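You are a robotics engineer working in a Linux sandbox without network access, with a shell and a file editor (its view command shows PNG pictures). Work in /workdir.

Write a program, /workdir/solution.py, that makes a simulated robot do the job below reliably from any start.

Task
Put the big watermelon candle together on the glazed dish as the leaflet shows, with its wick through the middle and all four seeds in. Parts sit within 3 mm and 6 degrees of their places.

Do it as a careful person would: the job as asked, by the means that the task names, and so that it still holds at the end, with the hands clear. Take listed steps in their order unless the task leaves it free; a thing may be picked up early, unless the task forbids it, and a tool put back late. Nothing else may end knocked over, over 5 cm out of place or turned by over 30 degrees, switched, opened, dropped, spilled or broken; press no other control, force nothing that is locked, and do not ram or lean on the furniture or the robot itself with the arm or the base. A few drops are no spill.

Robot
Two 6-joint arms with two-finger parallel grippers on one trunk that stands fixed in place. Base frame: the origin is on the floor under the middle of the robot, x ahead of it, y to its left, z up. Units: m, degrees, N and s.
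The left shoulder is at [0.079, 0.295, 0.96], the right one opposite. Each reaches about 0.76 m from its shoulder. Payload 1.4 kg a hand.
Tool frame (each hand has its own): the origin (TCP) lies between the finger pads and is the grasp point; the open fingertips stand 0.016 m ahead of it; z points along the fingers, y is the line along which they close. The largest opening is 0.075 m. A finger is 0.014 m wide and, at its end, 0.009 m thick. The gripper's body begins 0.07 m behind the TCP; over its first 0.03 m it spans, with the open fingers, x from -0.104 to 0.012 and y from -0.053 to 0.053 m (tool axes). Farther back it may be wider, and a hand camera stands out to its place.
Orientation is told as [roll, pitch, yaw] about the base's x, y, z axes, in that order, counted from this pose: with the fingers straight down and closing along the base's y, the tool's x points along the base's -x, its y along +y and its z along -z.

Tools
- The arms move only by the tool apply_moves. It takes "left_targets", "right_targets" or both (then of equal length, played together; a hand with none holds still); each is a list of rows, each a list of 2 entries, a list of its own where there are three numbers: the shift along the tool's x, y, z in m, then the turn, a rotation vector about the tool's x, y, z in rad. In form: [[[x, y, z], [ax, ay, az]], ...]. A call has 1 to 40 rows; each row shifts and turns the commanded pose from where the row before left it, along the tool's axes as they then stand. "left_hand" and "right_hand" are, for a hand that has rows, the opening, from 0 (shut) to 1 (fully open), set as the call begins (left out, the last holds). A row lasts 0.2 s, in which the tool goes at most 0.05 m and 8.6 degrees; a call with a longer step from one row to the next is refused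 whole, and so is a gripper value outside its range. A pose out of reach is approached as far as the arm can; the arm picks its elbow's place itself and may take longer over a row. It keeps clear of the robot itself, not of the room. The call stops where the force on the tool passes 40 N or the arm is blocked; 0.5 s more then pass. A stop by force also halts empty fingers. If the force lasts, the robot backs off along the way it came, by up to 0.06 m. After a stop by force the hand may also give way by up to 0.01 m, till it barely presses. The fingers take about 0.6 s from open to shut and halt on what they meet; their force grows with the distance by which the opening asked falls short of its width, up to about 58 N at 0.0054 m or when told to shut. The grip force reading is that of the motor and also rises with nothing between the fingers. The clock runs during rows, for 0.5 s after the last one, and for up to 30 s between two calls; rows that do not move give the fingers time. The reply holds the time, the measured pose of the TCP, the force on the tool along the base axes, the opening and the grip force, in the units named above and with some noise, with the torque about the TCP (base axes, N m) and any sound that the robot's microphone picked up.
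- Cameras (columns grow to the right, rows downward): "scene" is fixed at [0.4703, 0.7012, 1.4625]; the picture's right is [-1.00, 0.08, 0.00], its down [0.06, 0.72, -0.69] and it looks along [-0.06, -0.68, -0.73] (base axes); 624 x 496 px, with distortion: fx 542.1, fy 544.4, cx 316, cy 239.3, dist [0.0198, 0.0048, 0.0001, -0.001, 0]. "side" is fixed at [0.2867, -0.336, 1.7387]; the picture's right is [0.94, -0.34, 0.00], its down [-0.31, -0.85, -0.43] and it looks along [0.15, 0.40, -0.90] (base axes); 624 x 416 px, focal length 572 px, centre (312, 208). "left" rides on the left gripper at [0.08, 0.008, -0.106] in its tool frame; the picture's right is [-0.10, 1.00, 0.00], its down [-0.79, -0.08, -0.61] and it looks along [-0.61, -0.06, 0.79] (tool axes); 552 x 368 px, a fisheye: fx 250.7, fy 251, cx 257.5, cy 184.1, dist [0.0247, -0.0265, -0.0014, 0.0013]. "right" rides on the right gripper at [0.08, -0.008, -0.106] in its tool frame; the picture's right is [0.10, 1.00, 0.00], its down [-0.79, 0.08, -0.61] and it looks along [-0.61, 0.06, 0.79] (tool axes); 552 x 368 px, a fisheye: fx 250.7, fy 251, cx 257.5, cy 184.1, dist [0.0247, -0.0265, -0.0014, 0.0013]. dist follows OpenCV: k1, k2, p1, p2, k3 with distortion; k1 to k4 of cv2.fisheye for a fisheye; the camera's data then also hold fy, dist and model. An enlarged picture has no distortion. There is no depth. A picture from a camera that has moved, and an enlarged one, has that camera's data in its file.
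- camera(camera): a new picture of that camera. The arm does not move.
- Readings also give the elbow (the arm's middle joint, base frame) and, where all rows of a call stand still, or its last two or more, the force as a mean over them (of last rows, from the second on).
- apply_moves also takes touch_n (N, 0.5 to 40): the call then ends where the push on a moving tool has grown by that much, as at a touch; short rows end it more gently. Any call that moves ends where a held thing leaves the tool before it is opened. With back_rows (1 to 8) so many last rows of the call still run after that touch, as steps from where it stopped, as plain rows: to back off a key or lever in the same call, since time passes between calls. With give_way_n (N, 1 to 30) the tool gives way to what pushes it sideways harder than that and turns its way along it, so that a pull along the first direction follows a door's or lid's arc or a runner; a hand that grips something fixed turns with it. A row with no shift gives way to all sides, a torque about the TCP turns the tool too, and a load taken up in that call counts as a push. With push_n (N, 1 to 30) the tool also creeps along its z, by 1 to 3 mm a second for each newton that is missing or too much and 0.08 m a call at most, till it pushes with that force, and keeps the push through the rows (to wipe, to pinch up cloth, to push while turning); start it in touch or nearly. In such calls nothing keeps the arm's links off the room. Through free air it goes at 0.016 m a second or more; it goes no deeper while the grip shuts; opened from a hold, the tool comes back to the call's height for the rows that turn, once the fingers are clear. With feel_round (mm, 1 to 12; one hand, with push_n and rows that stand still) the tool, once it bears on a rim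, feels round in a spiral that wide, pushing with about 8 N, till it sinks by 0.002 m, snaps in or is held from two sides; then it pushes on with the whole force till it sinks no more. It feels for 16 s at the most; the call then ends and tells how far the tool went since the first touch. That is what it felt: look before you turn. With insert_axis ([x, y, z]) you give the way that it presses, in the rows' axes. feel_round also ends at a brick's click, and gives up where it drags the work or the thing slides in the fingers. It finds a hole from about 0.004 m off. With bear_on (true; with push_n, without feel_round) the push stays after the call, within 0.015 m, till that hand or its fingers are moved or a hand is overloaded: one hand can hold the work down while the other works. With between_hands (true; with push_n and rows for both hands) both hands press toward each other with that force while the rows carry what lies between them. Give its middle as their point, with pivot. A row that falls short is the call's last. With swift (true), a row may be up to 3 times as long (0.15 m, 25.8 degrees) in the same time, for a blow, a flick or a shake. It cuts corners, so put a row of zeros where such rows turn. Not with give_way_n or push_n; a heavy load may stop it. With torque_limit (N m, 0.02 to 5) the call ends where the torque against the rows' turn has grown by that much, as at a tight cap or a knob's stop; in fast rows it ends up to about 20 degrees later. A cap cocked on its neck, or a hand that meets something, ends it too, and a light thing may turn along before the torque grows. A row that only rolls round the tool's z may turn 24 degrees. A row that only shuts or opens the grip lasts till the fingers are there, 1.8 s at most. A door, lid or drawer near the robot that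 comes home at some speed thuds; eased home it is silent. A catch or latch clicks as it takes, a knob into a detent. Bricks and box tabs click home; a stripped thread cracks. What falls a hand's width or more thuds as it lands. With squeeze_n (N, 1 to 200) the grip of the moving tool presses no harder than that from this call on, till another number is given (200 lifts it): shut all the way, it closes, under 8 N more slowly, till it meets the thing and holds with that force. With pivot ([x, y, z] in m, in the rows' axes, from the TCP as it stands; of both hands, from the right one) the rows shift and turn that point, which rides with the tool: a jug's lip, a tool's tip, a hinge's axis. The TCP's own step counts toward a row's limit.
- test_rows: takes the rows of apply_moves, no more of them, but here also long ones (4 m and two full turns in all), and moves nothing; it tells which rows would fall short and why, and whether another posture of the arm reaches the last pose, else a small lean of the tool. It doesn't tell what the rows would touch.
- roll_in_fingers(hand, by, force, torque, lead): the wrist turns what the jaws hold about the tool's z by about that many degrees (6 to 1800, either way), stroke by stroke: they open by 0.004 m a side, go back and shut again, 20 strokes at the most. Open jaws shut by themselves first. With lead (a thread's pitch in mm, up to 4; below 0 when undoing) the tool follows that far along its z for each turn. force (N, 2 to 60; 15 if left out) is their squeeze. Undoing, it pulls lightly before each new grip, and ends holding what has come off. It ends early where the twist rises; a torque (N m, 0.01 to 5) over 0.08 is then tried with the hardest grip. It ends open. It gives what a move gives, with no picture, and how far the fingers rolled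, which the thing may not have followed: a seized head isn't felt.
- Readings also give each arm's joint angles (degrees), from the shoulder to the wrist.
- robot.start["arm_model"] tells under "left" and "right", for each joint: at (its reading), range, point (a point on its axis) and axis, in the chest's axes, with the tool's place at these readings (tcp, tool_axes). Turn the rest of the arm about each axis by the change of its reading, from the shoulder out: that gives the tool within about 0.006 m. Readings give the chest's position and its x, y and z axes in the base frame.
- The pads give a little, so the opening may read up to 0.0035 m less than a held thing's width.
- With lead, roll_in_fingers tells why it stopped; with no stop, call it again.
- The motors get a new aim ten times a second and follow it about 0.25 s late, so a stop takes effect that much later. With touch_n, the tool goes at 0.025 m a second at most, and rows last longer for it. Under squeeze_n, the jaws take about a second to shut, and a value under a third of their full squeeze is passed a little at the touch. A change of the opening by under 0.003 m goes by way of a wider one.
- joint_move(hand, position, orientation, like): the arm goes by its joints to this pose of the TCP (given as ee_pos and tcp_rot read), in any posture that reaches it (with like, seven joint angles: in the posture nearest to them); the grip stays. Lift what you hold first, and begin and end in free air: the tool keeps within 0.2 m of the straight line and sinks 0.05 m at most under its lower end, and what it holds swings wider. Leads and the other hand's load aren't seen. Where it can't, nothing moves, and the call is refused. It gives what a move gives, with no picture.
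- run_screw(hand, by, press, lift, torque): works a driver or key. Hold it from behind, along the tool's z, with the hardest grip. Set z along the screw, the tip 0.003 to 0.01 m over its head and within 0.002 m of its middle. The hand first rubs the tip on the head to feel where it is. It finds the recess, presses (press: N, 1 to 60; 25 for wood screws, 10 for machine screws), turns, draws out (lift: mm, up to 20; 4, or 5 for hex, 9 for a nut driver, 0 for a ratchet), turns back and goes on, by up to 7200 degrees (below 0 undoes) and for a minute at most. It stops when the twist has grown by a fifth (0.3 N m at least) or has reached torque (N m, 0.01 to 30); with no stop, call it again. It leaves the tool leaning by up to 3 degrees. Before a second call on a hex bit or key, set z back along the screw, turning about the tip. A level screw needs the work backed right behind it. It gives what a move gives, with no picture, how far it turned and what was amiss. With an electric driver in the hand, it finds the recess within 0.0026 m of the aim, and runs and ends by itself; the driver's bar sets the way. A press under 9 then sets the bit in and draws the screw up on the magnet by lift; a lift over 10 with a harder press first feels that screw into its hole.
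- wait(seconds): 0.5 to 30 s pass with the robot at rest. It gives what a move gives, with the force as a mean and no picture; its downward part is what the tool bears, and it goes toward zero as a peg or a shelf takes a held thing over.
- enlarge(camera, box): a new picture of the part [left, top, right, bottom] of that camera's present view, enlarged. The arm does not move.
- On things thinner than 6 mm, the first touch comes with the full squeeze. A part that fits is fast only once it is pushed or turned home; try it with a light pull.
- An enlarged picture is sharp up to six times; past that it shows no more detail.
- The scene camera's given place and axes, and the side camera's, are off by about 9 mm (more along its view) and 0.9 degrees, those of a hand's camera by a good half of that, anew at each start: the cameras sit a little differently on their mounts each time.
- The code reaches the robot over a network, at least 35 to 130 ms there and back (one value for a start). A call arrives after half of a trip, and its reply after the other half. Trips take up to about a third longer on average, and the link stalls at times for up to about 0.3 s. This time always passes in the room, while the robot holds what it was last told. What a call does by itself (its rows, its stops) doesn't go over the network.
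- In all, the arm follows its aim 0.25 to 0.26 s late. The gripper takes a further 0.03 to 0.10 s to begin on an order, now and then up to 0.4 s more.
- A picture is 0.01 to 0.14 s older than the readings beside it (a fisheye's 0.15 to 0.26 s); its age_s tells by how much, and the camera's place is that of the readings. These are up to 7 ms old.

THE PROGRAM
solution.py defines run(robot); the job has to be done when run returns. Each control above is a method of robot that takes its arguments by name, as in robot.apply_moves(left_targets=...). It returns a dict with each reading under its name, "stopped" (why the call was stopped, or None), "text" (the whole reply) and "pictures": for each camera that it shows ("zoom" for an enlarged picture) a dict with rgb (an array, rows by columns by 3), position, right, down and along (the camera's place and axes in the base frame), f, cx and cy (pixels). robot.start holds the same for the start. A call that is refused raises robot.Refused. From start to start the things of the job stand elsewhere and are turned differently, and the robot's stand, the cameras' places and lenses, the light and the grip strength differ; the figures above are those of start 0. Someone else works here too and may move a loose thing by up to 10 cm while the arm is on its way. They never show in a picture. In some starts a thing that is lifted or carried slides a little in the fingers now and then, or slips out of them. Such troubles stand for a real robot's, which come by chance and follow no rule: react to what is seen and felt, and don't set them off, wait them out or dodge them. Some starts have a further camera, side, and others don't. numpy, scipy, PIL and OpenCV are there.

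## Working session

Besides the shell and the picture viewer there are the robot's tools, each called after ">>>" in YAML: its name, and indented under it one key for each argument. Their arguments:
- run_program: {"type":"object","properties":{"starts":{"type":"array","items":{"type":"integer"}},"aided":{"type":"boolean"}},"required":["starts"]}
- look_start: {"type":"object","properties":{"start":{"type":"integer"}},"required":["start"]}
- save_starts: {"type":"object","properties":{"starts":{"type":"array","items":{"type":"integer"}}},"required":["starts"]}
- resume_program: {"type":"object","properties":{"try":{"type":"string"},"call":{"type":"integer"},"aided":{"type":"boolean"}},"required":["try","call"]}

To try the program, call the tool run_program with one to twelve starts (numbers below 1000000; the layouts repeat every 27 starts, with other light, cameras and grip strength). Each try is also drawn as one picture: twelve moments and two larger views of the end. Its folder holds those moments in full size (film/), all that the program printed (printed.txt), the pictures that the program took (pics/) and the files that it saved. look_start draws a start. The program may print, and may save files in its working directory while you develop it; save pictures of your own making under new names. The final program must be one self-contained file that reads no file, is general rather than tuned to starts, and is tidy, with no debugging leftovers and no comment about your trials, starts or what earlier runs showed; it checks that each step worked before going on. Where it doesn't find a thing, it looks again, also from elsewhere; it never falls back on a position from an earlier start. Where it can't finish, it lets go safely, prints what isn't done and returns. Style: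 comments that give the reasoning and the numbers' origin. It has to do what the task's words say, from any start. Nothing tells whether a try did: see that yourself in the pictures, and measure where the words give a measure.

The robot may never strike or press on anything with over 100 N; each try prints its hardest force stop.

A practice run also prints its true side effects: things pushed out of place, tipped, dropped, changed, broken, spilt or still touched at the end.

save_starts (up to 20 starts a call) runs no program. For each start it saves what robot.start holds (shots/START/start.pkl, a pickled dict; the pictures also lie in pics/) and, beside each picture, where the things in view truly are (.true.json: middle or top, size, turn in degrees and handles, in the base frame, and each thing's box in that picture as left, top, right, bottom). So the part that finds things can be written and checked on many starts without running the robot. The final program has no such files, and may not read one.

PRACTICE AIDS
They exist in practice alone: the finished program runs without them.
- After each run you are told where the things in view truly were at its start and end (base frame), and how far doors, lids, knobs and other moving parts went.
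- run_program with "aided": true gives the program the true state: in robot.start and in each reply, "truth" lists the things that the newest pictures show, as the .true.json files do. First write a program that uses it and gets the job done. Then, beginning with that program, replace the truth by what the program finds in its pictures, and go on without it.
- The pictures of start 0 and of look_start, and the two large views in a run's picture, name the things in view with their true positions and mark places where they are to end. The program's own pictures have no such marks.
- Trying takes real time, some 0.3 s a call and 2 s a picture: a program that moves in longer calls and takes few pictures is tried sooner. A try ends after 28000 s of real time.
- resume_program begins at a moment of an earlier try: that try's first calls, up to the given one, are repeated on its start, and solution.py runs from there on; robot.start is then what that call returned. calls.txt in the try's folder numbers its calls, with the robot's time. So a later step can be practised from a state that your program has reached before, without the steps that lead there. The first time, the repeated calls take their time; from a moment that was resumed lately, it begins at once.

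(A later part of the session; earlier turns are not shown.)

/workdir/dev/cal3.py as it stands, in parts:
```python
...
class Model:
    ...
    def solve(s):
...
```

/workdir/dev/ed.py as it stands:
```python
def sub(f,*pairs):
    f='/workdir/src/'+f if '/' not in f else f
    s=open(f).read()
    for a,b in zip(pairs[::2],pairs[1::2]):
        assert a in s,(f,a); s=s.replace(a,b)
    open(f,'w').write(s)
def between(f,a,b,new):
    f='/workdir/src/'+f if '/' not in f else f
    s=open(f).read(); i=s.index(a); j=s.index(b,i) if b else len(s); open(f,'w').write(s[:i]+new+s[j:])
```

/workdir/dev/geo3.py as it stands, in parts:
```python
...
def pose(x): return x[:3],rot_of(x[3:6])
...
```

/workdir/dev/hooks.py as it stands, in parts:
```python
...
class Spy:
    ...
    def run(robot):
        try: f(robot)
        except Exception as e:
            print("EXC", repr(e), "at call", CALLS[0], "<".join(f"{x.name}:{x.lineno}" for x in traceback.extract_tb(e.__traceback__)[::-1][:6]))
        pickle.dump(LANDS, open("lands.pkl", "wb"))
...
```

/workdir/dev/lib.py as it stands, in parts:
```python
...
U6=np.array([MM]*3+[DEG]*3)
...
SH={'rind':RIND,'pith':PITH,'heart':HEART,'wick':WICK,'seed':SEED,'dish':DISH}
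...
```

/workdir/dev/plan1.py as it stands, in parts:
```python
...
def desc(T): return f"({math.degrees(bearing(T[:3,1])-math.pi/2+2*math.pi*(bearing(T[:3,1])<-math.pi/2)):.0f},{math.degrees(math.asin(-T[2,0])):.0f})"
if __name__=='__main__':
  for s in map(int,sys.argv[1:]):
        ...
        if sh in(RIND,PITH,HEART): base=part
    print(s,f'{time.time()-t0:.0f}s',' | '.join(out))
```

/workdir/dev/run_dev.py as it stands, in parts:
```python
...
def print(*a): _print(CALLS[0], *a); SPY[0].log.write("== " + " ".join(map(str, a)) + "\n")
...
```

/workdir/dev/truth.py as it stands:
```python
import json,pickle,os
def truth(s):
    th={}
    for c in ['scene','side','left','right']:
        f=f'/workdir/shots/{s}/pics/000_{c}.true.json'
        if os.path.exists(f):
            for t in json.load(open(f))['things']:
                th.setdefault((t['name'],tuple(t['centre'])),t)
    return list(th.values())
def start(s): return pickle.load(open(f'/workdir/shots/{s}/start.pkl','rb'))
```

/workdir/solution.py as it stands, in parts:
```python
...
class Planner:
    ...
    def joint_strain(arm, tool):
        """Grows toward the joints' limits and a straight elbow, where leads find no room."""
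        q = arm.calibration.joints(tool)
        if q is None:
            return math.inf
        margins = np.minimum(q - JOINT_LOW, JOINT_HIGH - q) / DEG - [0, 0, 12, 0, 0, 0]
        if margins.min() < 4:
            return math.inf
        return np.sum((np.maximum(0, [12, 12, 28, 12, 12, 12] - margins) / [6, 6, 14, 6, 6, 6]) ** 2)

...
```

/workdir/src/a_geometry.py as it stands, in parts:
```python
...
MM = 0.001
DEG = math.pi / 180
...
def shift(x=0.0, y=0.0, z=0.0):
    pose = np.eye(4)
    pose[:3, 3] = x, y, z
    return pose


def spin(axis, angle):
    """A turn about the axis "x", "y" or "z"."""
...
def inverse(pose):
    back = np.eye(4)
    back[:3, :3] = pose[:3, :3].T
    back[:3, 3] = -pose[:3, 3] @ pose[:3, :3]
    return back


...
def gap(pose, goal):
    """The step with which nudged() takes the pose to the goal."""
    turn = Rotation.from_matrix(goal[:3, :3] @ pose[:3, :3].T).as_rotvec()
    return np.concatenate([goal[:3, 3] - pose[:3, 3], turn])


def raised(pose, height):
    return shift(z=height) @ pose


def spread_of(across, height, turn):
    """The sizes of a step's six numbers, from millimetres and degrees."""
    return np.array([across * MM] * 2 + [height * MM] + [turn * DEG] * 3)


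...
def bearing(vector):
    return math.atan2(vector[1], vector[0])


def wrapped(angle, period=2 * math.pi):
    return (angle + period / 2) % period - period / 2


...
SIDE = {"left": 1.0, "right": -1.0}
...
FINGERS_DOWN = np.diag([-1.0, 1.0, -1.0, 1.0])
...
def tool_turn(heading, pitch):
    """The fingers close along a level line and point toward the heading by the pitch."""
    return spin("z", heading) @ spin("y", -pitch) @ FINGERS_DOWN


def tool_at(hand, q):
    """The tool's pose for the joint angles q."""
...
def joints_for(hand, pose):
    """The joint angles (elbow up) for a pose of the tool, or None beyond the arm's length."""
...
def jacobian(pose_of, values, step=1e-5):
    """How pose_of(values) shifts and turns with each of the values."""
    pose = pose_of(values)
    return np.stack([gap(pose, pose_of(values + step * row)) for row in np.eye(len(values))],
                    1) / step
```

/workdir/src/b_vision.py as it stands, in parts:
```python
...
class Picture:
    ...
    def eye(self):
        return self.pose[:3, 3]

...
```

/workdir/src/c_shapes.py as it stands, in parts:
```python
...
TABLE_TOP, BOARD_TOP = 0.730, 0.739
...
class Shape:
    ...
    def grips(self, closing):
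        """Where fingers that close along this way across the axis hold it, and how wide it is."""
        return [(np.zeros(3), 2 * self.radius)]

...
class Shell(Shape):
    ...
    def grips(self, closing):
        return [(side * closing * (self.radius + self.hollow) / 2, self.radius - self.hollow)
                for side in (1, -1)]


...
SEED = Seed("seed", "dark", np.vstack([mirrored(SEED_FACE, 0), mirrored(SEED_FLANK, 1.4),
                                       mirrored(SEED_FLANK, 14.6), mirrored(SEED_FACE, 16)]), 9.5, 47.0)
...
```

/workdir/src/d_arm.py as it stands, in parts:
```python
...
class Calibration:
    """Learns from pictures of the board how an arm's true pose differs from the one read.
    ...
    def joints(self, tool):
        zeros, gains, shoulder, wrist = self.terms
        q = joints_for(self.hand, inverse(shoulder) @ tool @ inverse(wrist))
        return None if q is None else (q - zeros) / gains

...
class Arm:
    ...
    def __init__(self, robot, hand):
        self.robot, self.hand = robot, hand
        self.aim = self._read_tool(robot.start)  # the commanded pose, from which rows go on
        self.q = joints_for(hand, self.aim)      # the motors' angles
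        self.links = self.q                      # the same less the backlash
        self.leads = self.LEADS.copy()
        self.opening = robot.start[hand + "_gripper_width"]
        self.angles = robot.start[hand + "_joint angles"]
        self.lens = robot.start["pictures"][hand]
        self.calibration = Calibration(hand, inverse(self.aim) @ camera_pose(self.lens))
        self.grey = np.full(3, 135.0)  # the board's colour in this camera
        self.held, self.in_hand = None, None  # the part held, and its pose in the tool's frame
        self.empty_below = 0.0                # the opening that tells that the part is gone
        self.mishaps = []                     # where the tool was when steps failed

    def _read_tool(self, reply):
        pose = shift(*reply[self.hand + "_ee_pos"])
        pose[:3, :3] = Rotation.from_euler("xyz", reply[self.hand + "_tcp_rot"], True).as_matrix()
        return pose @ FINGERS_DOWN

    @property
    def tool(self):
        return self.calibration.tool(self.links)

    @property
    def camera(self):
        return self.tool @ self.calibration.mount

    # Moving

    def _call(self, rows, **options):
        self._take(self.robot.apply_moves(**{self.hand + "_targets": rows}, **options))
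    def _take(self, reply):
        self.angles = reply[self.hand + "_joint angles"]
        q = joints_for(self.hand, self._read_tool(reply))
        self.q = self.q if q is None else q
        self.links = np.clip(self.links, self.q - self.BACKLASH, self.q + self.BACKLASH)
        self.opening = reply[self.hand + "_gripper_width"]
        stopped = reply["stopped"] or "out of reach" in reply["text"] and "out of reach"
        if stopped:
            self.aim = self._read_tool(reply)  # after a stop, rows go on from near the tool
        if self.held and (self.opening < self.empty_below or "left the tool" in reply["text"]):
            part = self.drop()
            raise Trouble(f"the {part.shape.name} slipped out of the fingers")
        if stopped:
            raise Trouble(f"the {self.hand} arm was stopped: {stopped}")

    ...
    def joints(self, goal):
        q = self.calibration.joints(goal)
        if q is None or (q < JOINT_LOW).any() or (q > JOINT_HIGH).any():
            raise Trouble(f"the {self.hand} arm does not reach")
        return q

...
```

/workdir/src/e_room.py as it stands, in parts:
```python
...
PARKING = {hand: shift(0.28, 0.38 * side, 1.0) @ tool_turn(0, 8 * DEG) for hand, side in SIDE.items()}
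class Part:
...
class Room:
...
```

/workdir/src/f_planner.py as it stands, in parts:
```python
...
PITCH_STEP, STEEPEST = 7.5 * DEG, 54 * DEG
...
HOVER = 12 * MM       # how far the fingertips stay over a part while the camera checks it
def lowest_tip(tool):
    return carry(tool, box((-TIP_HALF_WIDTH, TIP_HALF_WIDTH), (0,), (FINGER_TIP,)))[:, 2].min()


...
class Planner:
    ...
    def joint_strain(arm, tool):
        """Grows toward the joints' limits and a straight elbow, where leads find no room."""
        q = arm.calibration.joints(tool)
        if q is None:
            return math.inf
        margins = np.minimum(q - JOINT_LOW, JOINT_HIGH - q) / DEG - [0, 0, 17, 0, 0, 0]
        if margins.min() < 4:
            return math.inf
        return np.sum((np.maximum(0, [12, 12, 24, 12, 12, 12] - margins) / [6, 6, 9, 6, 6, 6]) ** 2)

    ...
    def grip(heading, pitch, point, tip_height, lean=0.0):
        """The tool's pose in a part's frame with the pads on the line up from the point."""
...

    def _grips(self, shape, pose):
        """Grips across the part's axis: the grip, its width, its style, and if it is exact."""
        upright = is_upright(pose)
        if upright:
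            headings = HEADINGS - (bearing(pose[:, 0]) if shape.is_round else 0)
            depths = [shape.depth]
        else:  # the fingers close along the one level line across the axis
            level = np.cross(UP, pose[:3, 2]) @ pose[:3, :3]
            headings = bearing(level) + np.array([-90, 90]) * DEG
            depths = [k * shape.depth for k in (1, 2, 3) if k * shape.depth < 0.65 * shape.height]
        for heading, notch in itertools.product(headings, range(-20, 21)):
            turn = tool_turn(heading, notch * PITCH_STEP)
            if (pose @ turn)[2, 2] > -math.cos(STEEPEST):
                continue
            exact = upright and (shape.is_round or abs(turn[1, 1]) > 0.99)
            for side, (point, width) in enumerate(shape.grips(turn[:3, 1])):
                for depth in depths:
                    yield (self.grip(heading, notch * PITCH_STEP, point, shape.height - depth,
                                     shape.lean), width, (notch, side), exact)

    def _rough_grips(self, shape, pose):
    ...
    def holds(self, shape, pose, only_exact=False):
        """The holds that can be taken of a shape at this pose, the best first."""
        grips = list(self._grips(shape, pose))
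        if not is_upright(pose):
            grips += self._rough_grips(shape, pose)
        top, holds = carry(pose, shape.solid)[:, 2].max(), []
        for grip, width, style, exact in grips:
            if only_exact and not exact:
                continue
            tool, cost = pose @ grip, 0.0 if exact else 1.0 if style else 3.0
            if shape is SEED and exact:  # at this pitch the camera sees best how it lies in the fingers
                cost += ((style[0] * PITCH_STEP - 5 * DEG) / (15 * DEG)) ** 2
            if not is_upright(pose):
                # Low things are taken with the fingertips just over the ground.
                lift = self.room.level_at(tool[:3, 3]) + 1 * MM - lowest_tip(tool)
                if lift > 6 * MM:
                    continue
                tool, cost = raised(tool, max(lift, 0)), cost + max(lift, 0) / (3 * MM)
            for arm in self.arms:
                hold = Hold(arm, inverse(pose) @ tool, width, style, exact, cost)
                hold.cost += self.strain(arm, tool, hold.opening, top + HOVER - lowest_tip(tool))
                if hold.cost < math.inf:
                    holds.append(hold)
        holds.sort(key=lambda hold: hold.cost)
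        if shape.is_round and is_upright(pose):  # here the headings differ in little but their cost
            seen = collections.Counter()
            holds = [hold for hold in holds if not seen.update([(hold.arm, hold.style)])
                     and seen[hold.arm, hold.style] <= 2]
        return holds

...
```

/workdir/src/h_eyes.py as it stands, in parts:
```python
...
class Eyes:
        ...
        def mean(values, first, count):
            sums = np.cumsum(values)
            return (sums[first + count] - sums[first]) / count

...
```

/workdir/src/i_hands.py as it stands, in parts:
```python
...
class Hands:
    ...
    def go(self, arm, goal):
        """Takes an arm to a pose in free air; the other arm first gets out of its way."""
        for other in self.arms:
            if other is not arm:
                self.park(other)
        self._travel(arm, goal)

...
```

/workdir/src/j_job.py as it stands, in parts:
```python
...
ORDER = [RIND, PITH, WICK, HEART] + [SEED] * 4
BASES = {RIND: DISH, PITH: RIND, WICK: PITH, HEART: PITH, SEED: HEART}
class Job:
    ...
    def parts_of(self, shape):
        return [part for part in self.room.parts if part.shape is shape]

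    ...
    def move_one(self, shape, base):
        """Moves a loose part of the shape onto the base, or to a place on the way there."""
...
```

```bash
cd /workdir/dev; cat > plan2.py <<'E'
# plan2.py STARTS: the planner on true layouts, with teleporting arms
from lib import *
import time
MOUNT=np.eye(4); MOUNT[:3,3]=[.08,0,-.106]; MOUNT[:3,:3]=np.array([[0,1,0],[-.79,0,-.61],[-.61,0,.79]]).T
class FA(Arm):
    def __init__(s,h):
        s.hand=h; s.calibration=Calibration(h,MOUNT); s.held=None; s.mishaps=[]; s.opening=.075; s.links=s.q=s.joints(PARKING[h])
    def glide(s,q): s.links=s.q=q
def room_of(s):
    T=truth(s); D=[t for t in T if 'dish' in t['name']]; D=D[0]['centre'] if D else (0.385,0.08)
    room=Room(np.array([D[0]+.05,D[1],BOARD_TOP]))
    for t in T:
        k=[k for k in SH if k in t['name'] and k!='dish']
        if k:
            sh=SH[k[0]]; R=spin('z',(t['yaw']+180*(sh is SEED))*DEG); tilt=t['tilt']*(t['tilt']>5)
            if tilt: R=spin('z',ODD.get(s,0)*DEG)@(spin('y',tilt*DEG) if sh is not SEED else SEED.fallen[0])
            p=Part(sh,shift(*t['centre'])@R@shift(z=-sh.height/2)); p.checked=True; room.parts.append(p)
    return room
ODD={9:0,14:-136,22:91}
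def desc(arm,T):
    q=arm.calibration.joints(T)/DEG
    return f"({math.degrees(wrapped(bearing(T[:3,1])-math.pi/2)):.0f},{math.degrees(math.asin(-T[2,0])):.0f},e{q[2]:.0f})"
class FH(Hands):
    def take(s,part,hold):
        arm=hold.arm; arm.opening=hold.opening; T=part.pose@hold.grip; rise=part.top+HOVER-lowest_tip(T)
        s.go(arm,raised(T,rise)); arm.glide(arm.joints(raised(T,.02))); arm.opening=hold.width; arm.held,arm.in_hand=part,inverse(hold.grip)
        OUT.append(f"{part.shape.name[:2]} {arm.hand[0]}{desc(arm,T)}")
    def put(s,arm,end,rise,base):
        s.go(arm,raised(end,rise)@inverse(arm.in_hand)); part,arm.held=arm.held,None; part.pose,part.base=end,base; T=end@inverse(arm.in_hand); OUT[-1]+='>'+desc(arm,T)+('' if base else '*')
        arm.opening+=.009; arm.glide(arm.joints(raised(T,part.top+HOVER-lowest_tip(T))))
    def put_down(s,arm,end): s.put(arm,end,HOVER,None)
def job_of(room):
    j=Job.__new__(Job); j.arms=[FA(h) for h in SIDE]; j.room=room; j.hands=FH(room,j.arms,None); j.check_seat=lambda *a:None; return j
OUT=[]
def simulate(j):
    for step,sh in enumerate(ORDER):
        for k in range(5):
            if sum(p.base is not None for p in j.room.parts)>step: break
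            try: j.move_one(sh,j.parts_of(BASES[sh])[0])
            except Trouble as e: OUT.append(f'FAIL {e}'); return
        else: OUT.append('LOOP'); return
if __name__=='__main__':
  for s in map(int,sys.argv[1:]):
    t0=time.time(); OUT.clear(); simulate(job_of(room_of(s))); print(s,f'{time.time()-t0:.0f}s',' '.join(OUT),flush=True)
E
export OMP_NUM_THREADS=1; (python3 plan2.py $(seq 0 13) > /tmp/a.txt &  python3 plan2.py $(seq 14 26) > /tmp/b.txt; wait); cat /tmp/a.txt /tmp/b.txt
```

```text
Still running in the background as job /tmp/bash_jobs.1000/22f41728bd16 (pid 6343).
```

```bash
cat /tmp/a.txt /tmp/b.txt; top -bn1 | head -12
```

```text
0 125s ri l(0,0,e73)>(0,0,e61) pi l(0,-0,e75)>(30,-0,e64) wi l(0,-0,e100)>(-135,-0,e66) he r(0,45,e61)>(45,45,e87) se r(18,22,e82)>(53,22,e50) se r(47,15,e59)>(47,15,e85)* se l(-133,7,e79)>(-37,7,e65) se r(126,-0,e70)>(-69,-0,e83)* se l(-69,7,e75)>(-127,7,e59) se r(31,37,e55)>(-44,37,e76)* se l(61,15,e77)>(-37,15,e60)
1 8s ri l(15,0,e60)>(15,0,e107) pi l(0,-0,e104)>(0,-0,e90) wi l(-150,-0,e57)>(-135,-0,e97) he l(-150,-22,e48)>(-150,-22,e110) se r(-36,7,e59)>(59,7,e53) se r(10,-0,e110)>(149,-0,e52) se r(81,-0,e62)>(149,-0,e50) se r(-77,22,e134)>(59,22,e66)
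2 34s ri l(60,0,e60)>(60,0,e71) pi l(45,-22,e76)>(75,-22,e62) wi r(15,30,e60)>(15,30,e94) he r(15,30,e47)>(45,30,e94) se r(105,7,e64)>(37,7,e63) se r(-41,7,e53)>(-53,7,e54) se l(80,22,e50)>(-53,22,e54) se r(-0,30,e54)>(45,30,e107)* se r(-60,15,e74)>(37,15,e58)
3 9s ri l(30,0,e70)>(30,0,e115) pi l(0,-0,e119)>(0,-0,e90) wi l(90,-0,e64)>(-135,-0,e97) he r(-90,-15,e67)>(165,-15,e71) se l(-62,-0,e86)>(-144,-0,e98) se r(20,-0,e110)>(-54,-0,e55) se r(-13,7,e120)>(36,7,e53) se l(17,30,e51)>(-54,30,e124)
4 11s ri l(30,0,e61)>(30,0,e115) pi l(0,-0,e109)>(0,-0,e90) wi l(0,-0,e120)>(0,-0,e83) he l(90,-0,e59)>(30,-0,e89) se r(7,15,e58)>(59,15,e70) se l(53,-7,e54)>(-121,-7,e94) se r(6,-0,e93)>(149,-0,e52) se l(-78,22,e48)>(-31,22,e105)
5 47s ri l(15,-0,e70)>(15,-0,e77) pi l(0,-0,e105)>(30,-0,e63) wi l(105,-15,e56)>(-150,-15,e68) he l(-30,22,e60)>(-30,22,e79) se r(-23,-0,e108)>(-45,-0,e59) se r(110,7,e100)>(45,7,e70) se r(97,-0,e110)>(135,-0,e68) se l(-32,30,e58)>(-2,30,e124)* se r(-47,15,e74)>(45,15,e66)
6 9s ri l(30,-0,e62)>(30,-0,e101) pi l(0,-0,e124)>(0,-0,e69) wi l(0,-0,e61)>(30,-0,e65) he r(0,-0,e130)>(120,-0,e80) se r(-8,-0,e85)>(-40,-0,e81) se r(-92,-0,e60)>(-40,-0,e77) se r(-8,7,e86)>(50,7,e86) se r(7,7,e79)>(50,7,e69)
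7 50s ri l(45,-0,e68)>(45,-0,e102) pi l(0,-0,e91)>(15,-0,e69) wi l(0,-0,e60)>(60,-0,e70) he r(15,30,e59)>(60,30,e88) se r(116,-0,e89)>(144,-0,e54) se r(77,22,e55)>(54,22,e83) se r(-94,-0,e103)>(144,-0,e51) se l(-26,30,e47)>(-116,30,e115)* se l(19,-0,e105)>(54,-0,e67)
8 56s ri l(30,0,e69)>(30,0,e101) pi l(0,-0,e117)>(0,-0,e73) wi l(0,30,e59)>(0,30,e105) he r(75,-22,e71)>(165,-22,e64) se l(90,-0,e95)>(-31,-0,e71) se l(-154,-7,e46)>(-121,-7,e77) se r(67,30,e125)>(59,30,e65) se r(-15,-0,e74)>(-15,-0,e83)* se l(-15,7,e88)>(-31,7,e66)
9 77s ri l(30,0,e70)>(30,0,e95) pi l(0,-0,e102)>(15,-0,e69) wi l(0,44,e40)>(-120,1,e114)* wi l(60,52,e109)>(60,-45,e85)* wi l(-0,0,e97)>(60,0,e70) he r(0,-7,e92)>(-75,-7,e66) se r(27,7,e78)>(41,7,e54) se r(71,22,e98)>(41,22,e67) se r(72,-0,e134)>(-49,-0,e47) se l(-46,30,e60)>(-106,30,e95)* se l(29,15,e79)>(-49,15,e68)
10 103s ri l(0,0,e102)>(30,0,e69) pi l(30,-7,e64)>(75,-7,e65) wi l(0,22,e96)>(-30,22,e61) he r(0,22,e80)>(30,22,e73) se r(-99,15,e106)>(41,15,e66) se r(-56,30,e44)>(41,30,e77) se r(53,37,e58)>(-37,37,e60)* se l(53,15,e92)>(-49,15,e53) se r(5,37,e45)>(5,37,e95)* se l(50,30,e92)>(-49,30,e66)
11 42s ri l(15,-0,e58)>(15,-0,e107) pi l(0,-0,e70)>(0,-0,e90) wi l(0,-0,e101)>(0,-0,e83) he r(0,-15,e100)>(-60,-15,e65) se r(-58,7,e79)>(54,7,e53) se r(-19,22,e108)>(54,22,e66) se r(33,-0,e75)>(144,-0,e48) se r(5,30,e56)>(-40,30,e104)* se l(5,7,e84)>(-36,7,e98)
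14 18s ri l(0,0,e88)>(0,0,e99) pi l(0,-0,e128)>(0,-0,e90) wi l(75,-0,e61)>(75,-0,e99) he r(44,30,e138)>(-76,-45,e80)* he l(75,-8,e53)>(30,-8,e84) se l(31,-0,e106)>(59,-0,e95) se r(13,-0,e81)>(149,-0,e52) se r(-16,7,e64)>(59,7,e53) se r(3,-0,e66)>(149,-0,e50)
15 10s ri l(45,-0,e61)>(45,-0,e115) pi l(0,-0,e122)>(0,-0,e81) wi l(0,-0,e87)>(0,-0,e71) he r(105,-0,e69)>(-60,-0,e74) se l(-121,-0,e122)>(55,-0,e85) se r(0,-0,e99)>(-35,-0,e61) se r(-18,-0,e85)>(145,-0,e71) se r(0,15,e122)>(55,15,e68)
16 11s ri l(30,0,e62)>(30,0,e115) pi l(0,-0,e103)>(0,-0,e90) wi l(0,-0,e122)>(0,-0,e83) he r(60,-15,e68)>(165,-15,e71) se r(-43,7,e97)>(42,7,e53) se r(67,22,e71)>(42,22,e66) se r(12,-0,e102)>(-48,-0,e50) se r(69,-0,e131)>(-48,-0,e49)
17 51s ri l(15,0,e67)>(15,0,e86) pi l(0,-0,e60)>(15,-0,e69) wi r(15,37,e60)>(15,37,e96) he r(15,-15,e76)>(150,-15,e65) se r(65,7,e70)>(61,7,e53) se r(27,-0,e94)>(151,-0,e59) se r(83,-0,e109)>(151,-0,e52) se l(-18,30,e49)>(-123,30,e111)* se l(12,-0,e104)>(61,-0,e70)
18 11s ri l(15,0,e67)>(15,0,e101) pi l(0,-0,e106)>(0,-0,e81) wi l(105,-0,e62)>(-150,-0,e90) he l(-30,22,e56)>(-135,22,e83) se l(-87,-0,e113)>(53,-0,e84) se r(153,-0,e126)>(143,-0,e70) se r(-40,-0,e90)>(-37,-0,e62) se r(-61,7,e87)>(53,7,e72)
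19 13s ri l(15,-0,e58)>(15,-0,e107) pi l(0,-0,e115)>(0,-0,e90) wi l(90,-0,e57)>(-135,-0,e97) he r(30,22,e50)>(90,22,e71) se l(-26,-0,e57)>(-40,-0,e71) se l(-138,-7,e51)>(50,-7,e89) se r(42,15,e59)>(50,15,e70) se r(74,7,e62)>(140,7,e46)
20 42s ri l(45,-0,e69)>(45,-0,e102) pi l(0,-0,e119)>(15,-0,e69) wi l(90,-15,e52)>(-150,-15,e84) he r(120,-15,e51)>(-75,-15,e72) se r(12,-0,e115)>(149,-0,e58) se r(40,22,e101)>(-31,22,e54) se r(2,22,e140)>(59,22,e66) se r(15,30,e57)>(45,30,e128)* se l(-150,-0,e81)>(-121,-0,e64)
21 8s ri l(0,-0,e59)>(0,-0,e99) pi l(0,-0,e111)>(0,-0,e90) wi l(-135,-7,e59)>(-135,-7,e98) he r(15,-15,e94)>(165,-15,e71) se l(-104,-0,e82)>(-125,-0,e95) se r(84,7,e92)>(55,7,e53) se r(-88,-0,e114)>(145,-0,e49) se l(12,22,e46)>(-35,22,e105)
22 49s ri l(45,0,e63)>(45,0,e86) pi l(0,-0,e104)>(60,-0,e67) wi l(-15,45,e51)>(-15,45,e106) he r(15,30,e99)>(15,30,e72) se l(-63,15,e61)>(-47,15,e68) se r(-35,22,e110)>(43,22,e68) se r(71,30,e46)>(43,30,e64) FAIL there is no way to take the seed
23 13s ri l(0,0,e103)>(0,0,e99) pi l(0,-0,e117)>(0,-0,e90) wi l(0,-0,e71)>(0,-0,e83) he r(0,-15,e101)>(165,-15,e71) se l(-117,7,e52)>(-41,7,e98) se l(0,22,e57)>(-131,22,e93) se r(14,7,e83)>(-41,7,e46) se r(41,22,e122)>(49,22,e66)
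24 11s ri l(0,-0,e67)>(0,-0,e118) pi l(0,-0,e126)>(0,-0,e111) wi l(0,-0,e69)>(0,-0,e105) he r(135,-15,e75)>(-60,-15,e67) se l(-28,7,e64)>(-39,7,e106) se l(50,-0,e103)>(-39,-0,e110) se r(120,15,e108)>(51,15,e65) se r(-34,22,e134)>(51,22,e61)
25 44s ri l(75,0,e62)>(75,0,e95) pi l(0,-0,e90)>(60,-0,e67) wi l(-45,22,e50)>(-45,22,e74) he r(15,45,e48)>(60,45,e95) se l(51,15,e51)>(-44,15,e68) se r(-64,22,e96)>(46,22,e68) se r(-47,30,e81)>(46,30,e64) se r(0,-0,e61)>(0,-0,e75)* se l(0,22,e79)>(-44,22,e64)
26 95s ri l(0,0,e68)>(0,0,e87) pi l(0,-0,e102)>(0,-0,e80) wi l(-15,30,e49)>(-15,30,e115) he r(0,37,e72)>(75,37,e69) se l(-86,7,e55)>(-39,7,e92) se r(96,22,e83)>(51,22,e50) se r(-78,-0,e69)>(27,-0,e76)* se l(-153,-0,e97)>(51,-0,e81) FAIL there is no way to take the seed
top - 12:20:00 up  5:19,  0 users,  load average: 1.03, 1.26, 0.90
Tasks: 76 total, 3 running, 73 sleep, 0 d-sleep, 0 stopped, 0 zombie
%Cpu(s): 53.7 us,  0.0 sy,  0.0 ni, 46.3 id,  0.0 wa,  0.0 hi,  0.0 si,  0.0 st 
MiB Mem :   3987.3 total,   3491.1 free,    394.1 used,    330.9 buff/cache     
MiB Swap:      0.0 total,      0.0 free,      0.0 used.   3593.2 avail Mem 

  PID USER      PR  NI    VIRT    RES    SHR S  %CPU  %MEM     TIME+ COMMAND
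 6347 agent     20   0  396384  91180  45068 R  98.0   2.2   9:44.38 python3.13
  441 root      20   0   28064  22452   5636 S   4.9   0.5   4:08.90 python3.13
    1 root      10 -10   68728  13912   9772 S   0.0   0.3   1:47.92 process_a+
    2 root      20   0       0      0      0 S   0.0   0.0   0:00.00 kthreadd
    3 root      20   0       0      0      0 S   0.0   0.0   0:00.00 pool_work+
```

```bash
cat /tmp/a.txt | tail -2; cd /workdir/dev; cat > l5.py <<'E'
from lib import *
D=[]
for f in glob.glob('../runs/011_start*/log.pkl')[:5]+glob.glob('../runs/007_start*/log.pkl'):
    for e in pickle.load(open(f,'rb')):
        r=e.get('r')
        if r and 'left_joint angles' in r:
            h=e.get('hand','left')
            a=Arm.__new__(Arm); a.hand=h; q=joints_for(h,a._read_tool(r))
            if q is not None: D.append(np.concatenate([q/DEG,r[h+'_joint angles']]))
D=np.array(D); print(len(D)); print(D[:5])
d=D[:,[6,7,9,10,11,12]]-D[:,:6]; d[:,4]=D[:,11]-90-D[:,4]; d[:,4]=np.where(abs(d[:,4])>1,90-D[:,11]-D[:,4],d[:,4]); d[:,5]=np.where(abs(d[:,5])>1,D[:,12]+D[:,5],d[:,5])
np.set_printoptions(precision=3)
for a,b in ((0,40),(40,50),(50,60),(60,80),(80,180)):
    k=(D[:,2]>a)&(D[:,2]<=b)
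    if k.any(): print(a,b,k.sum(),d[k].mean(0),d[k].std(0))
E
python3 l5.py
```

```text
12 54s ri l(75,-0,e61)>(75,-0,e95) pi r(45,45,e49)>(45,45,e100) wi l(-15,45,e50)>(-15,45,e106) he r(0,30,e131)>(15,30,e72) se l(-2,22,e121)>(-39,22,e64) se r(65,22,e108)>(51,22,e67) se r(-83,30,e58)>(51,30,e63) se r(112,-7,e55)>(-68,-7,e94)* se l(-83,15,e72)>(-39,15,e69)
13 8s ri l(15,0,e67)>(15,0,e115) pi l(0,-0,e82)>(0,-0,e96) wi l(0,-0,e110)>(0,-0,e87) he r(0,-0,e82)>(-60,-0,e88) se r(-65,-0,e72)>(-43,-0,e82) se r(-4,7,e55)>(47,7,e86) se r(-28,-0,e128)>(137,-0,e79) se r(5,7,e101)>(47,7,e68)
55
[[-25.38  11.68  98.81  65.31  -0.31  -0.12  25.3   11.6    0.    98.9   65.2   89.7   -0.2 ]
 [-19.36  21.44  97.94  61.09  -0.16  19.06  19.4   21.5    0.    97.9   61.2   89.9   19.1 ]
 [-32.11  24.23  99.92  50.77 -10.68 -61.97  32.1   24.2    0.   100.    50.7   79.3  -62.  ]
 [-21.21  27.6   94.41  33.4    0.18   0.83  21.2   27.6    0.    94.4   33.4   90.1    0.8 ]
 [-27.67  20.81 104.13  47.58  16.42  66.32  27.7   20.8    0.   104.1   47.6  106.4   66.3 ]]
60 80 1 [37.834  0.071 -0.052  0.073  0.081  0.036] [0. 0. 0. 0. 0. 0.]
80 180 54 [18.886  0.009 -0.004  0.009 -0.006  0.004] [32.389  0.049  0.058  0.055  0.042  0.042]
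```

```bash
cd /workdir/dev; cat > l5.py <<'E'
from lib import *
from truth import start
np.set_printoptions(precision=2)
R=[start(s) for s in range(27)]
for f in glob.glob('../runs/0*_start*/log.pkl'):
    try: R+=[e['r'] for e in pickle.load(open(f,'rb')) if isinstance(e,dict) and e.get('r') and 'left_joint angles' in e['r']]
    except Exception as e: pass
for h in SIDE:
    D=[];E=[]
    for r in R:
        a=Arm.__new__(Arm); a.hand=h; T=a._read_tool(r); q=joints_for(h,T); A=np.array(r[h+'_joint angles'])*DEG; s=SIDE[h]
        q2=np.array([-s*A[0],A[1],A[3],A[4],s*(A[5]-math.pi/2),A[6]])
        if q is not None: D.append((q-q2)/DEG); E.append(gap(tool_at(h,q2),T)/U6)
    D=np.array(D); E=np.array(E); print(h,len(D),np.median(D,0),np.percentile(abs(D),68,axis=0),np.percentile(abs(D),98,axis=0)); print(np.median(E,0),np.percentile(abs(E),68,axis=0))
E
python3 l5.py
```

```text
left 126 [-0.   -0.   -0.01 -0.01  0.    0.  ] [0.04 0.04 0.07 0.05 0.04 0.04] [0.08 0.11 0.15 0.12 0.08 0.1 ]
[ 0.05 -0.02  0.02  0.   -0.01  0.  ] [0.22 0.24 0.22 0.04 0.06 0.05]Traceback (most recent call last):
  File "/workdir/dev/l5.py", line 11, in <module>
    a=Arm.__new__(Arm); a.hand=h; T=a._read_tool(r); q=joints_for(h,T); A=np.array(r[h+'_joint angles'])*DEG; s=SIDE[h]
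                                    ~~~~~~~~~~~~^^^
  File "/workdir/src/d_arm.py", line 108, in _read_tool
    pose = shift(*reply[self.hand + "_ee_pos"])
                  ~~~~~^^^^^^^^^^^^^^^^^^^^^^^
KeyError: 'right_ee_pos'
```

```bash
cd /workdir/dev; sed -i "s/    for r in R:/    for r in R:\n        if h+'_ee_pos' not in r: continue/" l5.py; python3 l5.py
```

```text
left 126 [-0.   -0.   -0.01 -0.01  0.    0.  ] [0.04 0.04 0.07 0.05 0.04 0.04] [0.08 0.11 0.15 0.12 0.08 0.1 ]
[ 0.05 -0.02  0.02  0.   -0.01  0.  ] [0.22 0.24 0.22 0.04 0.06 0.05]
right 27 [ -0.01   0.    -0.02  -0.    -0.   -56.48] [ 0.03  0.04  0.06  0.05  0.04 67.22] [ 0.07  0.1   0.12  0.1   0.07 89.52]
[-21.76  36.46   0.33   0.92   0.24 -56.5 ] [27.54 39.93  0.67  1.36  0.95 67.23]
```

```bash
cd /workdir/dev; python3 - <<'E'
from ed import *
sub('d_arm.py','''        self.q = joints_for(hand, self.aim)      # the motors' angles
''','''        self.q = self._read_joints(robot.start)  # the motors' angles
''','''        return pose @ FINGERS_DOWN

    @property
    def tool(self):''','''        return pose @ FINGERS_DOWN

    def _read_joints(self, reply):
        """The joints' readings, good to 0.035 degrees, refined by the tool's, good to 0.06 mm."""
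        side, read = SIDE[self.hand], np.array(reply[self.hand + "_joint angles"]) * DEG
        q = np.array([-side * read[0], read[1], read[3], read[4], side * (read[5] - math.pi / 2), read[6]])
        noise = spread_of(0.06, 0.06, 0.035)
        slopes = jacobian(lambda q: tool_at(self.hand, q), q) / noise[:, None]
        miss = gap(tool_at(self.hand, q), self._read_tool(reply)) / noise
        return q + np.linalg.solve(slopes.T @ slopes + np.eye(6) / noise[3] ** 2, slopes.T @ miss)

    @property
    def tool(self):''','''        q = joints_for(self.hand, self._read_tool(reply))
        self.q = self.q if q is None else q
''','''        self.q = self._read_joints(reply)
''')
E
cat >> l5.py <<'E'
for h in SIDE:
    E=[]
    for r in R:
        if h+'_ee_pos' not in r: continue
        a=Arm.__new__(Arm); a.hand=h; q=a._read_joints(r); E.append(gap(tool_at(h,q),a._read_tool(r))/U6)
    print(np.std(E,0),np.abs(E).max(0))
E
python3 l5.py | tail -2
```

```text
[0.02 0.02 0.02 0.02 0.03 0.02] [0.05 0.07 0.05 0.06 0.06 0.06]
[ 3.06  7.45  1.39  7.73  0.42 28.34] [16.92  8.94  6.64 10.7   0.9  42.54]
```

```bash
cd /workdir/dev; cat > l6.py <<'E'
from lib import *
from truth import start
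for s in range(6):
    r=start(s)
    for h in SIDE:
        a=Arm.__new__(Arm); a.hand=h; print(h,joints_for(h,a._read_tool(r))/DEG,r[h+'_joint angles'])
for h in SIDE: print(r['arm_model'][h])
E
python3 l6.py
```

```text
left [-15.88  12.73  95.73  70.91  -0.04  15.08] [15.9, 12.7, 0.0, 95.8, 70.9, 89.9, 15.1]
right [-25.69   6.48  93.89  81.27  -0.98  24.98] [-25.7, 6.5, 0.0, 93.9, 81.3, 91.0, -25.0]
left [-26.48   7.6   92.22  79.72   0.89  25.78] [26.5, 7.6, 0.0, 92.2, 79.7, 90.9, 25.8]
right [ 30.02  13.24  95.09  70.77   0.41 -29.02] [30.0, 13.3, 0.0, 95.0, 70.8, 89.6, 29.0]
left [-33.32  19.6   86.78  72.97   1.02  32.71] [33.3, 19.6, 0.0, 86.8, 73.0, 91.0, 32.7]
right [-34.87   6.82 103.58  71.32  -0.32  34.15] [-34.8, 6.8, 0.0, 103.7, 71.3, 90.3, -34.1]
left [-18.48  16.65  91.01  71.71  -0.32  17.78] [18.4, 16.6, 0.0, 91.1, 71.7, 89.6, 17.7]
right [ 45.04  18.21  88.68  72.59  -1.2  -44.24] [45.0, 18.2, 0.0, 88.7, 72.6, 91.2, 44.2]
left [ -5.59  -0.27 110.49  69.13   0.56   5.19] [5.5, -0.3, 0.0, 110.5, 69.1, 90.5, 5.2]
right [ 45.64  19.5   86.88  73.05  -0.99 -44.74] [45.6, 19.5, 0.0, 86.9, 73.1, 91.0, 44.7]
left [ 36.2    5.64  98.61  76.2    0.93 -35.2 ] [-36.2, 5.6, 0.0, 98.7, 76.2, 91.0, -35.2]
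right [ 28.46  11.43  89.89  78.16   0.97 -27.97] [28.5, 11.5, 0.0, 89.8, 78.2, 89.1, 28.0]
{'at': [-36.2, 5.59, 0.0, 98.68, 76.16, 90.98, -35.22], 'range': [[-148.0, 173.0], [-88.0, 118.0], [0.0, 0.0], [2.0, 175.0], [-88.0, 88.0], [2.0, 178.0], [-118.0, 118.0]], 'point': [[0.06, 0.3, -0.0409], [0.0762, 0.3118, 0.0], [0.0762, 0.3118, 0.0], [0.0969, 0.327, 0.2627], [0.3004, 0.476, 0.2605], [0.3318, 0.499, 0.1862], [0.2994, 0.476, 0.1512]], 'axis': [[0.0, 0.0, -1.0], [-0.5907, 0.8069, 0.0], [0.0, 0.0, 0.0], [-0.5907, 0.8069, 0.0], [-0.5907, 0.8069, 0.0], [0.8069, 0.5906, -0.0076], [0.0162, -0.0093, 0.9998]], 'slides': [False, False, False, False, False, False, False], 'tcp': [0.2533, 0.4764, 0.0209], 'tool_axes': [[-0.9997, -0.0172, 0.016], [-0.0171, 0.9998, 0.0096], [-0.0162, 0.0093, -0.9998]]}
{'at': [28.45, 11.5, 0.0, 89.85, 78.2, 89.05, 28.0], 'range': [[-148.0, 173.0], [-88.0, 118.0], [0.0, 0.0], [2.0, 175.0], [-88.0, 88.0], [2.0, 178.0], [-118.0, 118.0]], 'point': [[0.06, -0.3, -0.0409], [0.0776, -0.2904, 0.0], [0.0776, -0.2904, 0.0], [0.1238, -0.2654, 0.2587], [0.3454, -0.1453, 0.2693], [0.3807, -0.1262, 0.1957], [0.3459, -0.1444, 0.16]], 'axis': [[0.0, 0.0, 1.0], [-0.4765, 0.8792, 0.0], [0.0, 0.0, 0.0], [-0.4765, 0.8792, 0.0], [-0.4765, 0.8792, 0.0], [-0.8792, -0.4764, -0.008], [-0.0009, 0.0184, -0.9998]], 'slides': [False, False, False, False, False, False, False], 'tcp': [0.3018, -0.1423, 0.0291], 'tool_axes': [[-1.0, -0.0079, 0.0007], [-0.0079, 0.9998, 0.0184], [-0.0009, 0.0184, -0.9998]]}
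```

```bash
cd /workdir/dev; python3 - <<'E'
from ed import *
sub('d_arm.py','''        side, read = SIDE[self.hand], np.array(reply[self.hand + "_joint angles"]) * DEG
        q = np.array([-side * read[0], read[1], read[3], read[4], side * (read[5] - math.pi / 2), read[6]])
''','''        side, read = SIDE[self.hand], np.delete(reply[self.hand + "_joint angles"], 2)  # a dummy
        q = (read - [0, 0, 0, 0, 90, 0]) * [-side, 1, 1, 1, side, side] * DEG
''')
E
python3 l5.py | tail -2; cat > prof.py <<'E'
import cProfile,pstats,plan2
from plan2 import *
cProfile.run('simulate(job_of(room_of(7)))','/tmp/p'); pstats.Stats('/tmp/p').sort_stats('cumtime').print_stats(28)
E
OMP_NUM_THREADS=1 python3 prof.py | cut -c1-140 | tail -32
```

```text
[0.02 0.02 0.02 0.02 0.03 0.02] [0.05 0.07 0.05 0.06 0.06 0.06]
[0.02 0.02 0.02 0.03 0.02 0.02] [0.04 0.06 0.07 0.06 0.05 0.04]

   ncalls  tottime  percall  cumtime  percall filename:lineno(function)
        1    0.000    0.000   68.279   68.279 {built-in method builtins.exec}
        1    0.000    0.000   68.279   68.279 <string>:1(<module>)
        1    0.000    0.000   68.274   68.274 /workdir/dev/plan2.py:35(simulate)
        9    0.004    0.000   68.273    7.586 /workdir/src/j_job.py:195(move_one)
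      232    0.055    0.000   61.101    0.263 /workdir/src/f_planner.py:178(finish)
      233    0.449    0.002   60.905    0.261 /workdir/src/f_planner.py:135(holds)
        9    0.006    0.001   56.432    6.270 /workdir/src/f_planner.py:196(transfer)
    84833    2.245    0.000   45.712    0.001 /workdir/src/f_planner.py:104(_grips)
    84600    2.058    0.000   32.433    0.000 /workdir/src/f_planner.py:94(grip)
    21861    0.487    0.000   15.722    0.001 /workdir/src/f_planner.py:73(strain)
    17438    0.726    0.000   13.375    0.001 /workdir/src/f_planner.py:48(clearance)
    19392    0.071    0.000   10.054    0.001 /workdir/src/f_planner.py:82(<genexpr>)
   313872    2.656    0.000    9.650    0.000 /workdir/src/a_geometry.py:127(tool_turn)
   718634    3.188    0.000    8.176    0.000 /workdir/src/a_geometry.py:28(spin)
        5    0.002    0.000    7.262    1.452 /workdir/src/j_job.py:177(next_seed)
    17438    2.027    0.000    6.682    0.000 /workdir/src/e_room.py:84(clearance)
    84608    1.468    0.000    5.725    0.000 /workdir/src/a_geometry.py:55(nudged)
       18    0.000    0.000    4.557    0.253 /workdir/src/i_hands.py:15(go)
   718167    4.553    0.000    4.553    0.000 {method 'reduce' of 'numpy.ufunc' objects}
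       20    0.000    0.000    4.545    0.227 /workdir/src/i_hands.py:26(_travel)
       20    0.002    0.000    4.533    0.227 /workdir/src/f_planner.py:271(route)
      575    0.014    0.000    4.391    0.008 /workdir/src/f_planner.py:281(room_along)
63870/62332    0.045    0.000    4.384    0.000 {built-in method builtins.min}
     5085    0.074    0.000    4.322    0.001 /workdir/src/f_planner.py:283(<genexpr>)
    35326    0.513    0.000    4.261    0.000 /workdir/src/d_arm.py:36(joints)
```

```bash
cd /workdir/dev; python3 - <<'E'
from ed import *
sub('f_planner.py','[0, 0, 17, 0, 0, 0]','[0, 0, 12, 0, 0, 0]','[12, 12, 24, 12, 12, 12]','[12, 12, 29, 12, 12, 12]',
'''    def _grips(self, shape, pose):''','''    def _grips(self, shape, pose, only_exact):''',
'''            depths = [shape.depth]
''','''            # A seed beside the board stands out over it by less than the usual depth.
            depths = [shape.depth] + [5 * MM] * (shape is SEED and pose[2, 3] < BOARD_TOP - 4 * MM)
''',
'''        for heading, notch in itertools.product(headings, range(-20, 21)):
            turn = tool_turn(heading, notch * PITCH_STEP)
            if (pose @ turn)[2, 2] > -math.cos(STEEPEST):
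                continue
            exact = upright and (shape.is_round or abs(turn[1, 1]) > 0.99)
            for side, (point, width) in enumerate(shape.grips(turn[:3, 1])):
                for depth in depths:
                    yield (self.grip(heading, notch * PITCH_STEP, point, shape.height - depth,
                                     shape.lean), width, (notch, side), exact)
''','''        for heading, depth in itertools.product(headings, depths):
            exact = upright and depth == shape.depth and (shape.is_round or abs(math.sin(heading)) < 0.1)
            for notch in range(-20, 21) if exact or not only_exact else ():
                turn = tool_turn(heading, notch * PITCH_STEP)
                if (pose @ turn)[2, 2] < -math.cos(STEEPEST):
                    for side, (point, width) in enumerate(shape.grips(turn[:3, 1])):
                        yield (self.grip(heading, notch * PITCH_STEP, point, shape.height - depth,
                                         shape.lean), width, (notch, side), exact)
''','''        grips = list(self._grips(shape, pose))''','''        grips = list(self._grips(shape, pose, only_exact))''',
'''            if only_exact and not exact:
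                continue
''','')
E
export OMP_NUM_THREADS=1; (python3 plan2.py 22 7 > /tmp/a.txt &  python3 plan2.py 26 9 > /tmp/b.txt; wait); cat /tmp/a.txt /tmp/b.txt
```

```text
Traceback (most recent call last):
  File "/workdir/dev/plan2.py", line 44, in <module>
    t0=time.time(); OUT.clear(); simulate(job_of(room_of(s))); print(s,f'{time.time()-t0:.0f}s',' '.join(OUT),flush=True)
                                 ~~~~~~~~^^^^^^^^^^^^^^^^^^^^
  File "/workdir/dev/plan2.py", line 39, in simulate
    try: j.move_one(sh,j.parts_of(BASES[sh])[0])
         ~~~~~~~~~~^^^^^^^^^^^^^^^^^^^^^^^^^^^^^
  File "/workdir/src/j_job.py", line 200, in move_one
    part, goals = self.next_seed(base, rise)
                  ~~~~~~~~~~~~~~^^^^^^^^^^^^
  File "/workdir/src/j_job.py", line 187, in next_seed
    costs[seed] = [planner.finish(seed.pose, lambda _, pocket=pocket: [(pocket, 0)], rise)[0]
                   ~~~~~~~~~~~~~~^^^^^^^^^^^^^^^^^^^^^^^^^^^^^^^^^^^^^^^^^^^^^^^^^^^^^^^^^
  File "/workdir/src/f_planner.py", line 178, in finish
    holds = self.holds(self.part.shape, pose, only_exact=True) if is_upright(pose) else []
            ~~~~~~~~~~^^^^^^^^^^^^^^^^^^^^^^^^^^^^^^^^^^^^^^^^
  File "/workdir/src/f_planner.py", line 137, in holds
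    grips = list(self._grips(shape, pose, only_exact))
  File "/workdir/src/f_planner.py", line 110, in _grips
    depths = [shape.depth] + [5 * MM] * (shape is SEED and pose[2, 3] < BOARD_TOP - 4 * MM)
                             ~~~~~~~~~^~~~~~~~~~~~~~~~~~~~~~~~~~~~~~~~~~~~~~~~~~~~~~~~~~~~~
TypeError: can't multiply sequence by non-int of type 'numpy.bool'
Traceback (most recent call last):
  File "/workdir/dev/plan2.py", line 44, in <module>
    t0=time.time(); OUT.clear(); simulate(job_of(room_of(s))); print(s,f'{time.time()-t0:.0f}s',' '.join(OUT),flush=True)
                                 ~~~~~~~~^^^^^^^^^^^^^^^^^^^^
  File "/workdir/dev/plan2.py", line 39, in simulate
    try: j.move_one(sh,j.parts_of(BASES[sh])[0])
         ~~~~~~~~~~^^^^^^^^^^^^^^^^^^^^^^^^^^^^^
  File "/workdir/src/j_job.py", line 200, in move_one
    part, goals = self.next_seed(base, rise)
                  ~~~~~~~~~~~~~~^^^^^^^^^^^^
  File "/workdir/src/j_job.py", line 187, in next_seed
    costs[seed] = [planner.finish(seed.pose, lambda _, pocket=pocket: [(pocket, 0)], rise)[0]
                   ~~~~~~~~~~~~~~^^^^^^^^^^^^^^^^^^^^^^^^^^^^^^^^^^^^^^^^^^^^^^^^^^^^^^^^^
  File "/workdir/src/f_planner.py", line 178, in finish
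    holds = self.holds(self.part.shape, pose, only_exact=True) if is_upright(pose) else []
            ~~~~~~~~~~^^^^^^^^^^^^^^^^^^^^^^^^^^^^^^^^^^^^^^^^
  File "/workdir/src/f_planner.py", line 137, in holds
    grips = list(self._grips(shape, pose, only_exact))
  File "/workdir/src/f_planner.py", line 110, in _grips
    depths = [shape.depth] + [5 * MM] * (shape is SEED and pose[2, 3] < BOARD_TOP - 4 * MM)
                             ~~~~~~~~~^~~~~~~~~~~~~~~~~~~~~~~~~~~~~~~~~~~~~~~~~~~~~~~~~~~~~
TypeError: can't multiply sequence by non-int of type 'numpy.bool'
```

```bash
cd /workdir/dev; python3 - <<'E'
from ed import *
sub('f_planner.py','''            # A seed beside the board stands out over it by less than the usual depth.
            depths = [shape.depth] + [5 * MM] * (shape is SEED and pose[2, 3] < BOARD_TOP - 4 * MM)
''','''            depths = [shape.depth]
            if shape is SEED and pose[2, 3] < BOARD_TOP - 4 * MM:
                depths.append(5 * MM)  # beside the board, it stands out over that by only 7 mm
''')
E
export OMP_NUM_THREADS=1; (python3 plan2.py 22 7 > /tmp/a.txt &  python3 plan2.py 26 9 > /tmp/b.txt; wait); cat /tmp/a.txt /tmp/b.txt
```

```text
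22 29s ri l(45,0,e63)>(45,0,e86) pi l(0,-0,e104)>(60,-0,e67) wi l(-15,45,e51)>(-15,45,e106) he r(15,30,e99)>(15,30,e72) se l(-63,15,e61)>(-47,15,e68) se r(-35,22,e110)>(43,22,e68) se r(71,30,e46)>(43,30,e64) FAIL there is no way to take the seed
7 19s ri l(45,-0,e68)>(45,-0,e102) pi l(0,-0,e91)>(15,-0,e69) wi l(0,-0,e60)>(60,-0,e70) he r(15,30,e59)>(60,30,e88) se r(116,-0,e89)>(144,-0,e54) se r(77,22,e55)>(54,22,e83) se r(-94,-0,e103)>(144,-0,e51) se l(-26,30,e47)>(-116,30,e115)* se l(19,-0,e105)>(54,-0,e67)
26 35s ri l(0,0,e68)>(0,0,e87) pi l(0,-0,e102)>(0,-0,e80) wi l(-15,30,e49)>(-15,30,e115) he r(0,37,e72)>(75,37,e69) se l(-86,7,e55)>(-39,7,e92) se r(96,22,e83)>(51,22,e50) se r(-78,-0,e69)>(27,-0,e76)* se l(-153,-0,e97)>(51,-0,e81) se l(-34,37,e50)>(-94,37,e116)* se l(26,-0,e87)>(-39,-0,e63)
9 45s ri l(30,0,e70)>(30,0,e95) pi l(0,-0,e102)>(15,-0,e69) wi l(0,44,e40)>(-120,1,e114)* wi l(60,52,e109)>(60,-45,e85)* wi l(-0,0,e97)>(60,0,e70) he r(0,-7,e92)>(-75,-7,e66) se r(27,7,e78)>(41,7,e54) se r(71,22,e98)>(41,22,e67) se r(72,-0,e134)>(-49,-0,e47) se l(-46,30,e60)>(-106,30,e95)* se l(29,15,e79)>(-49,15,e68)
```

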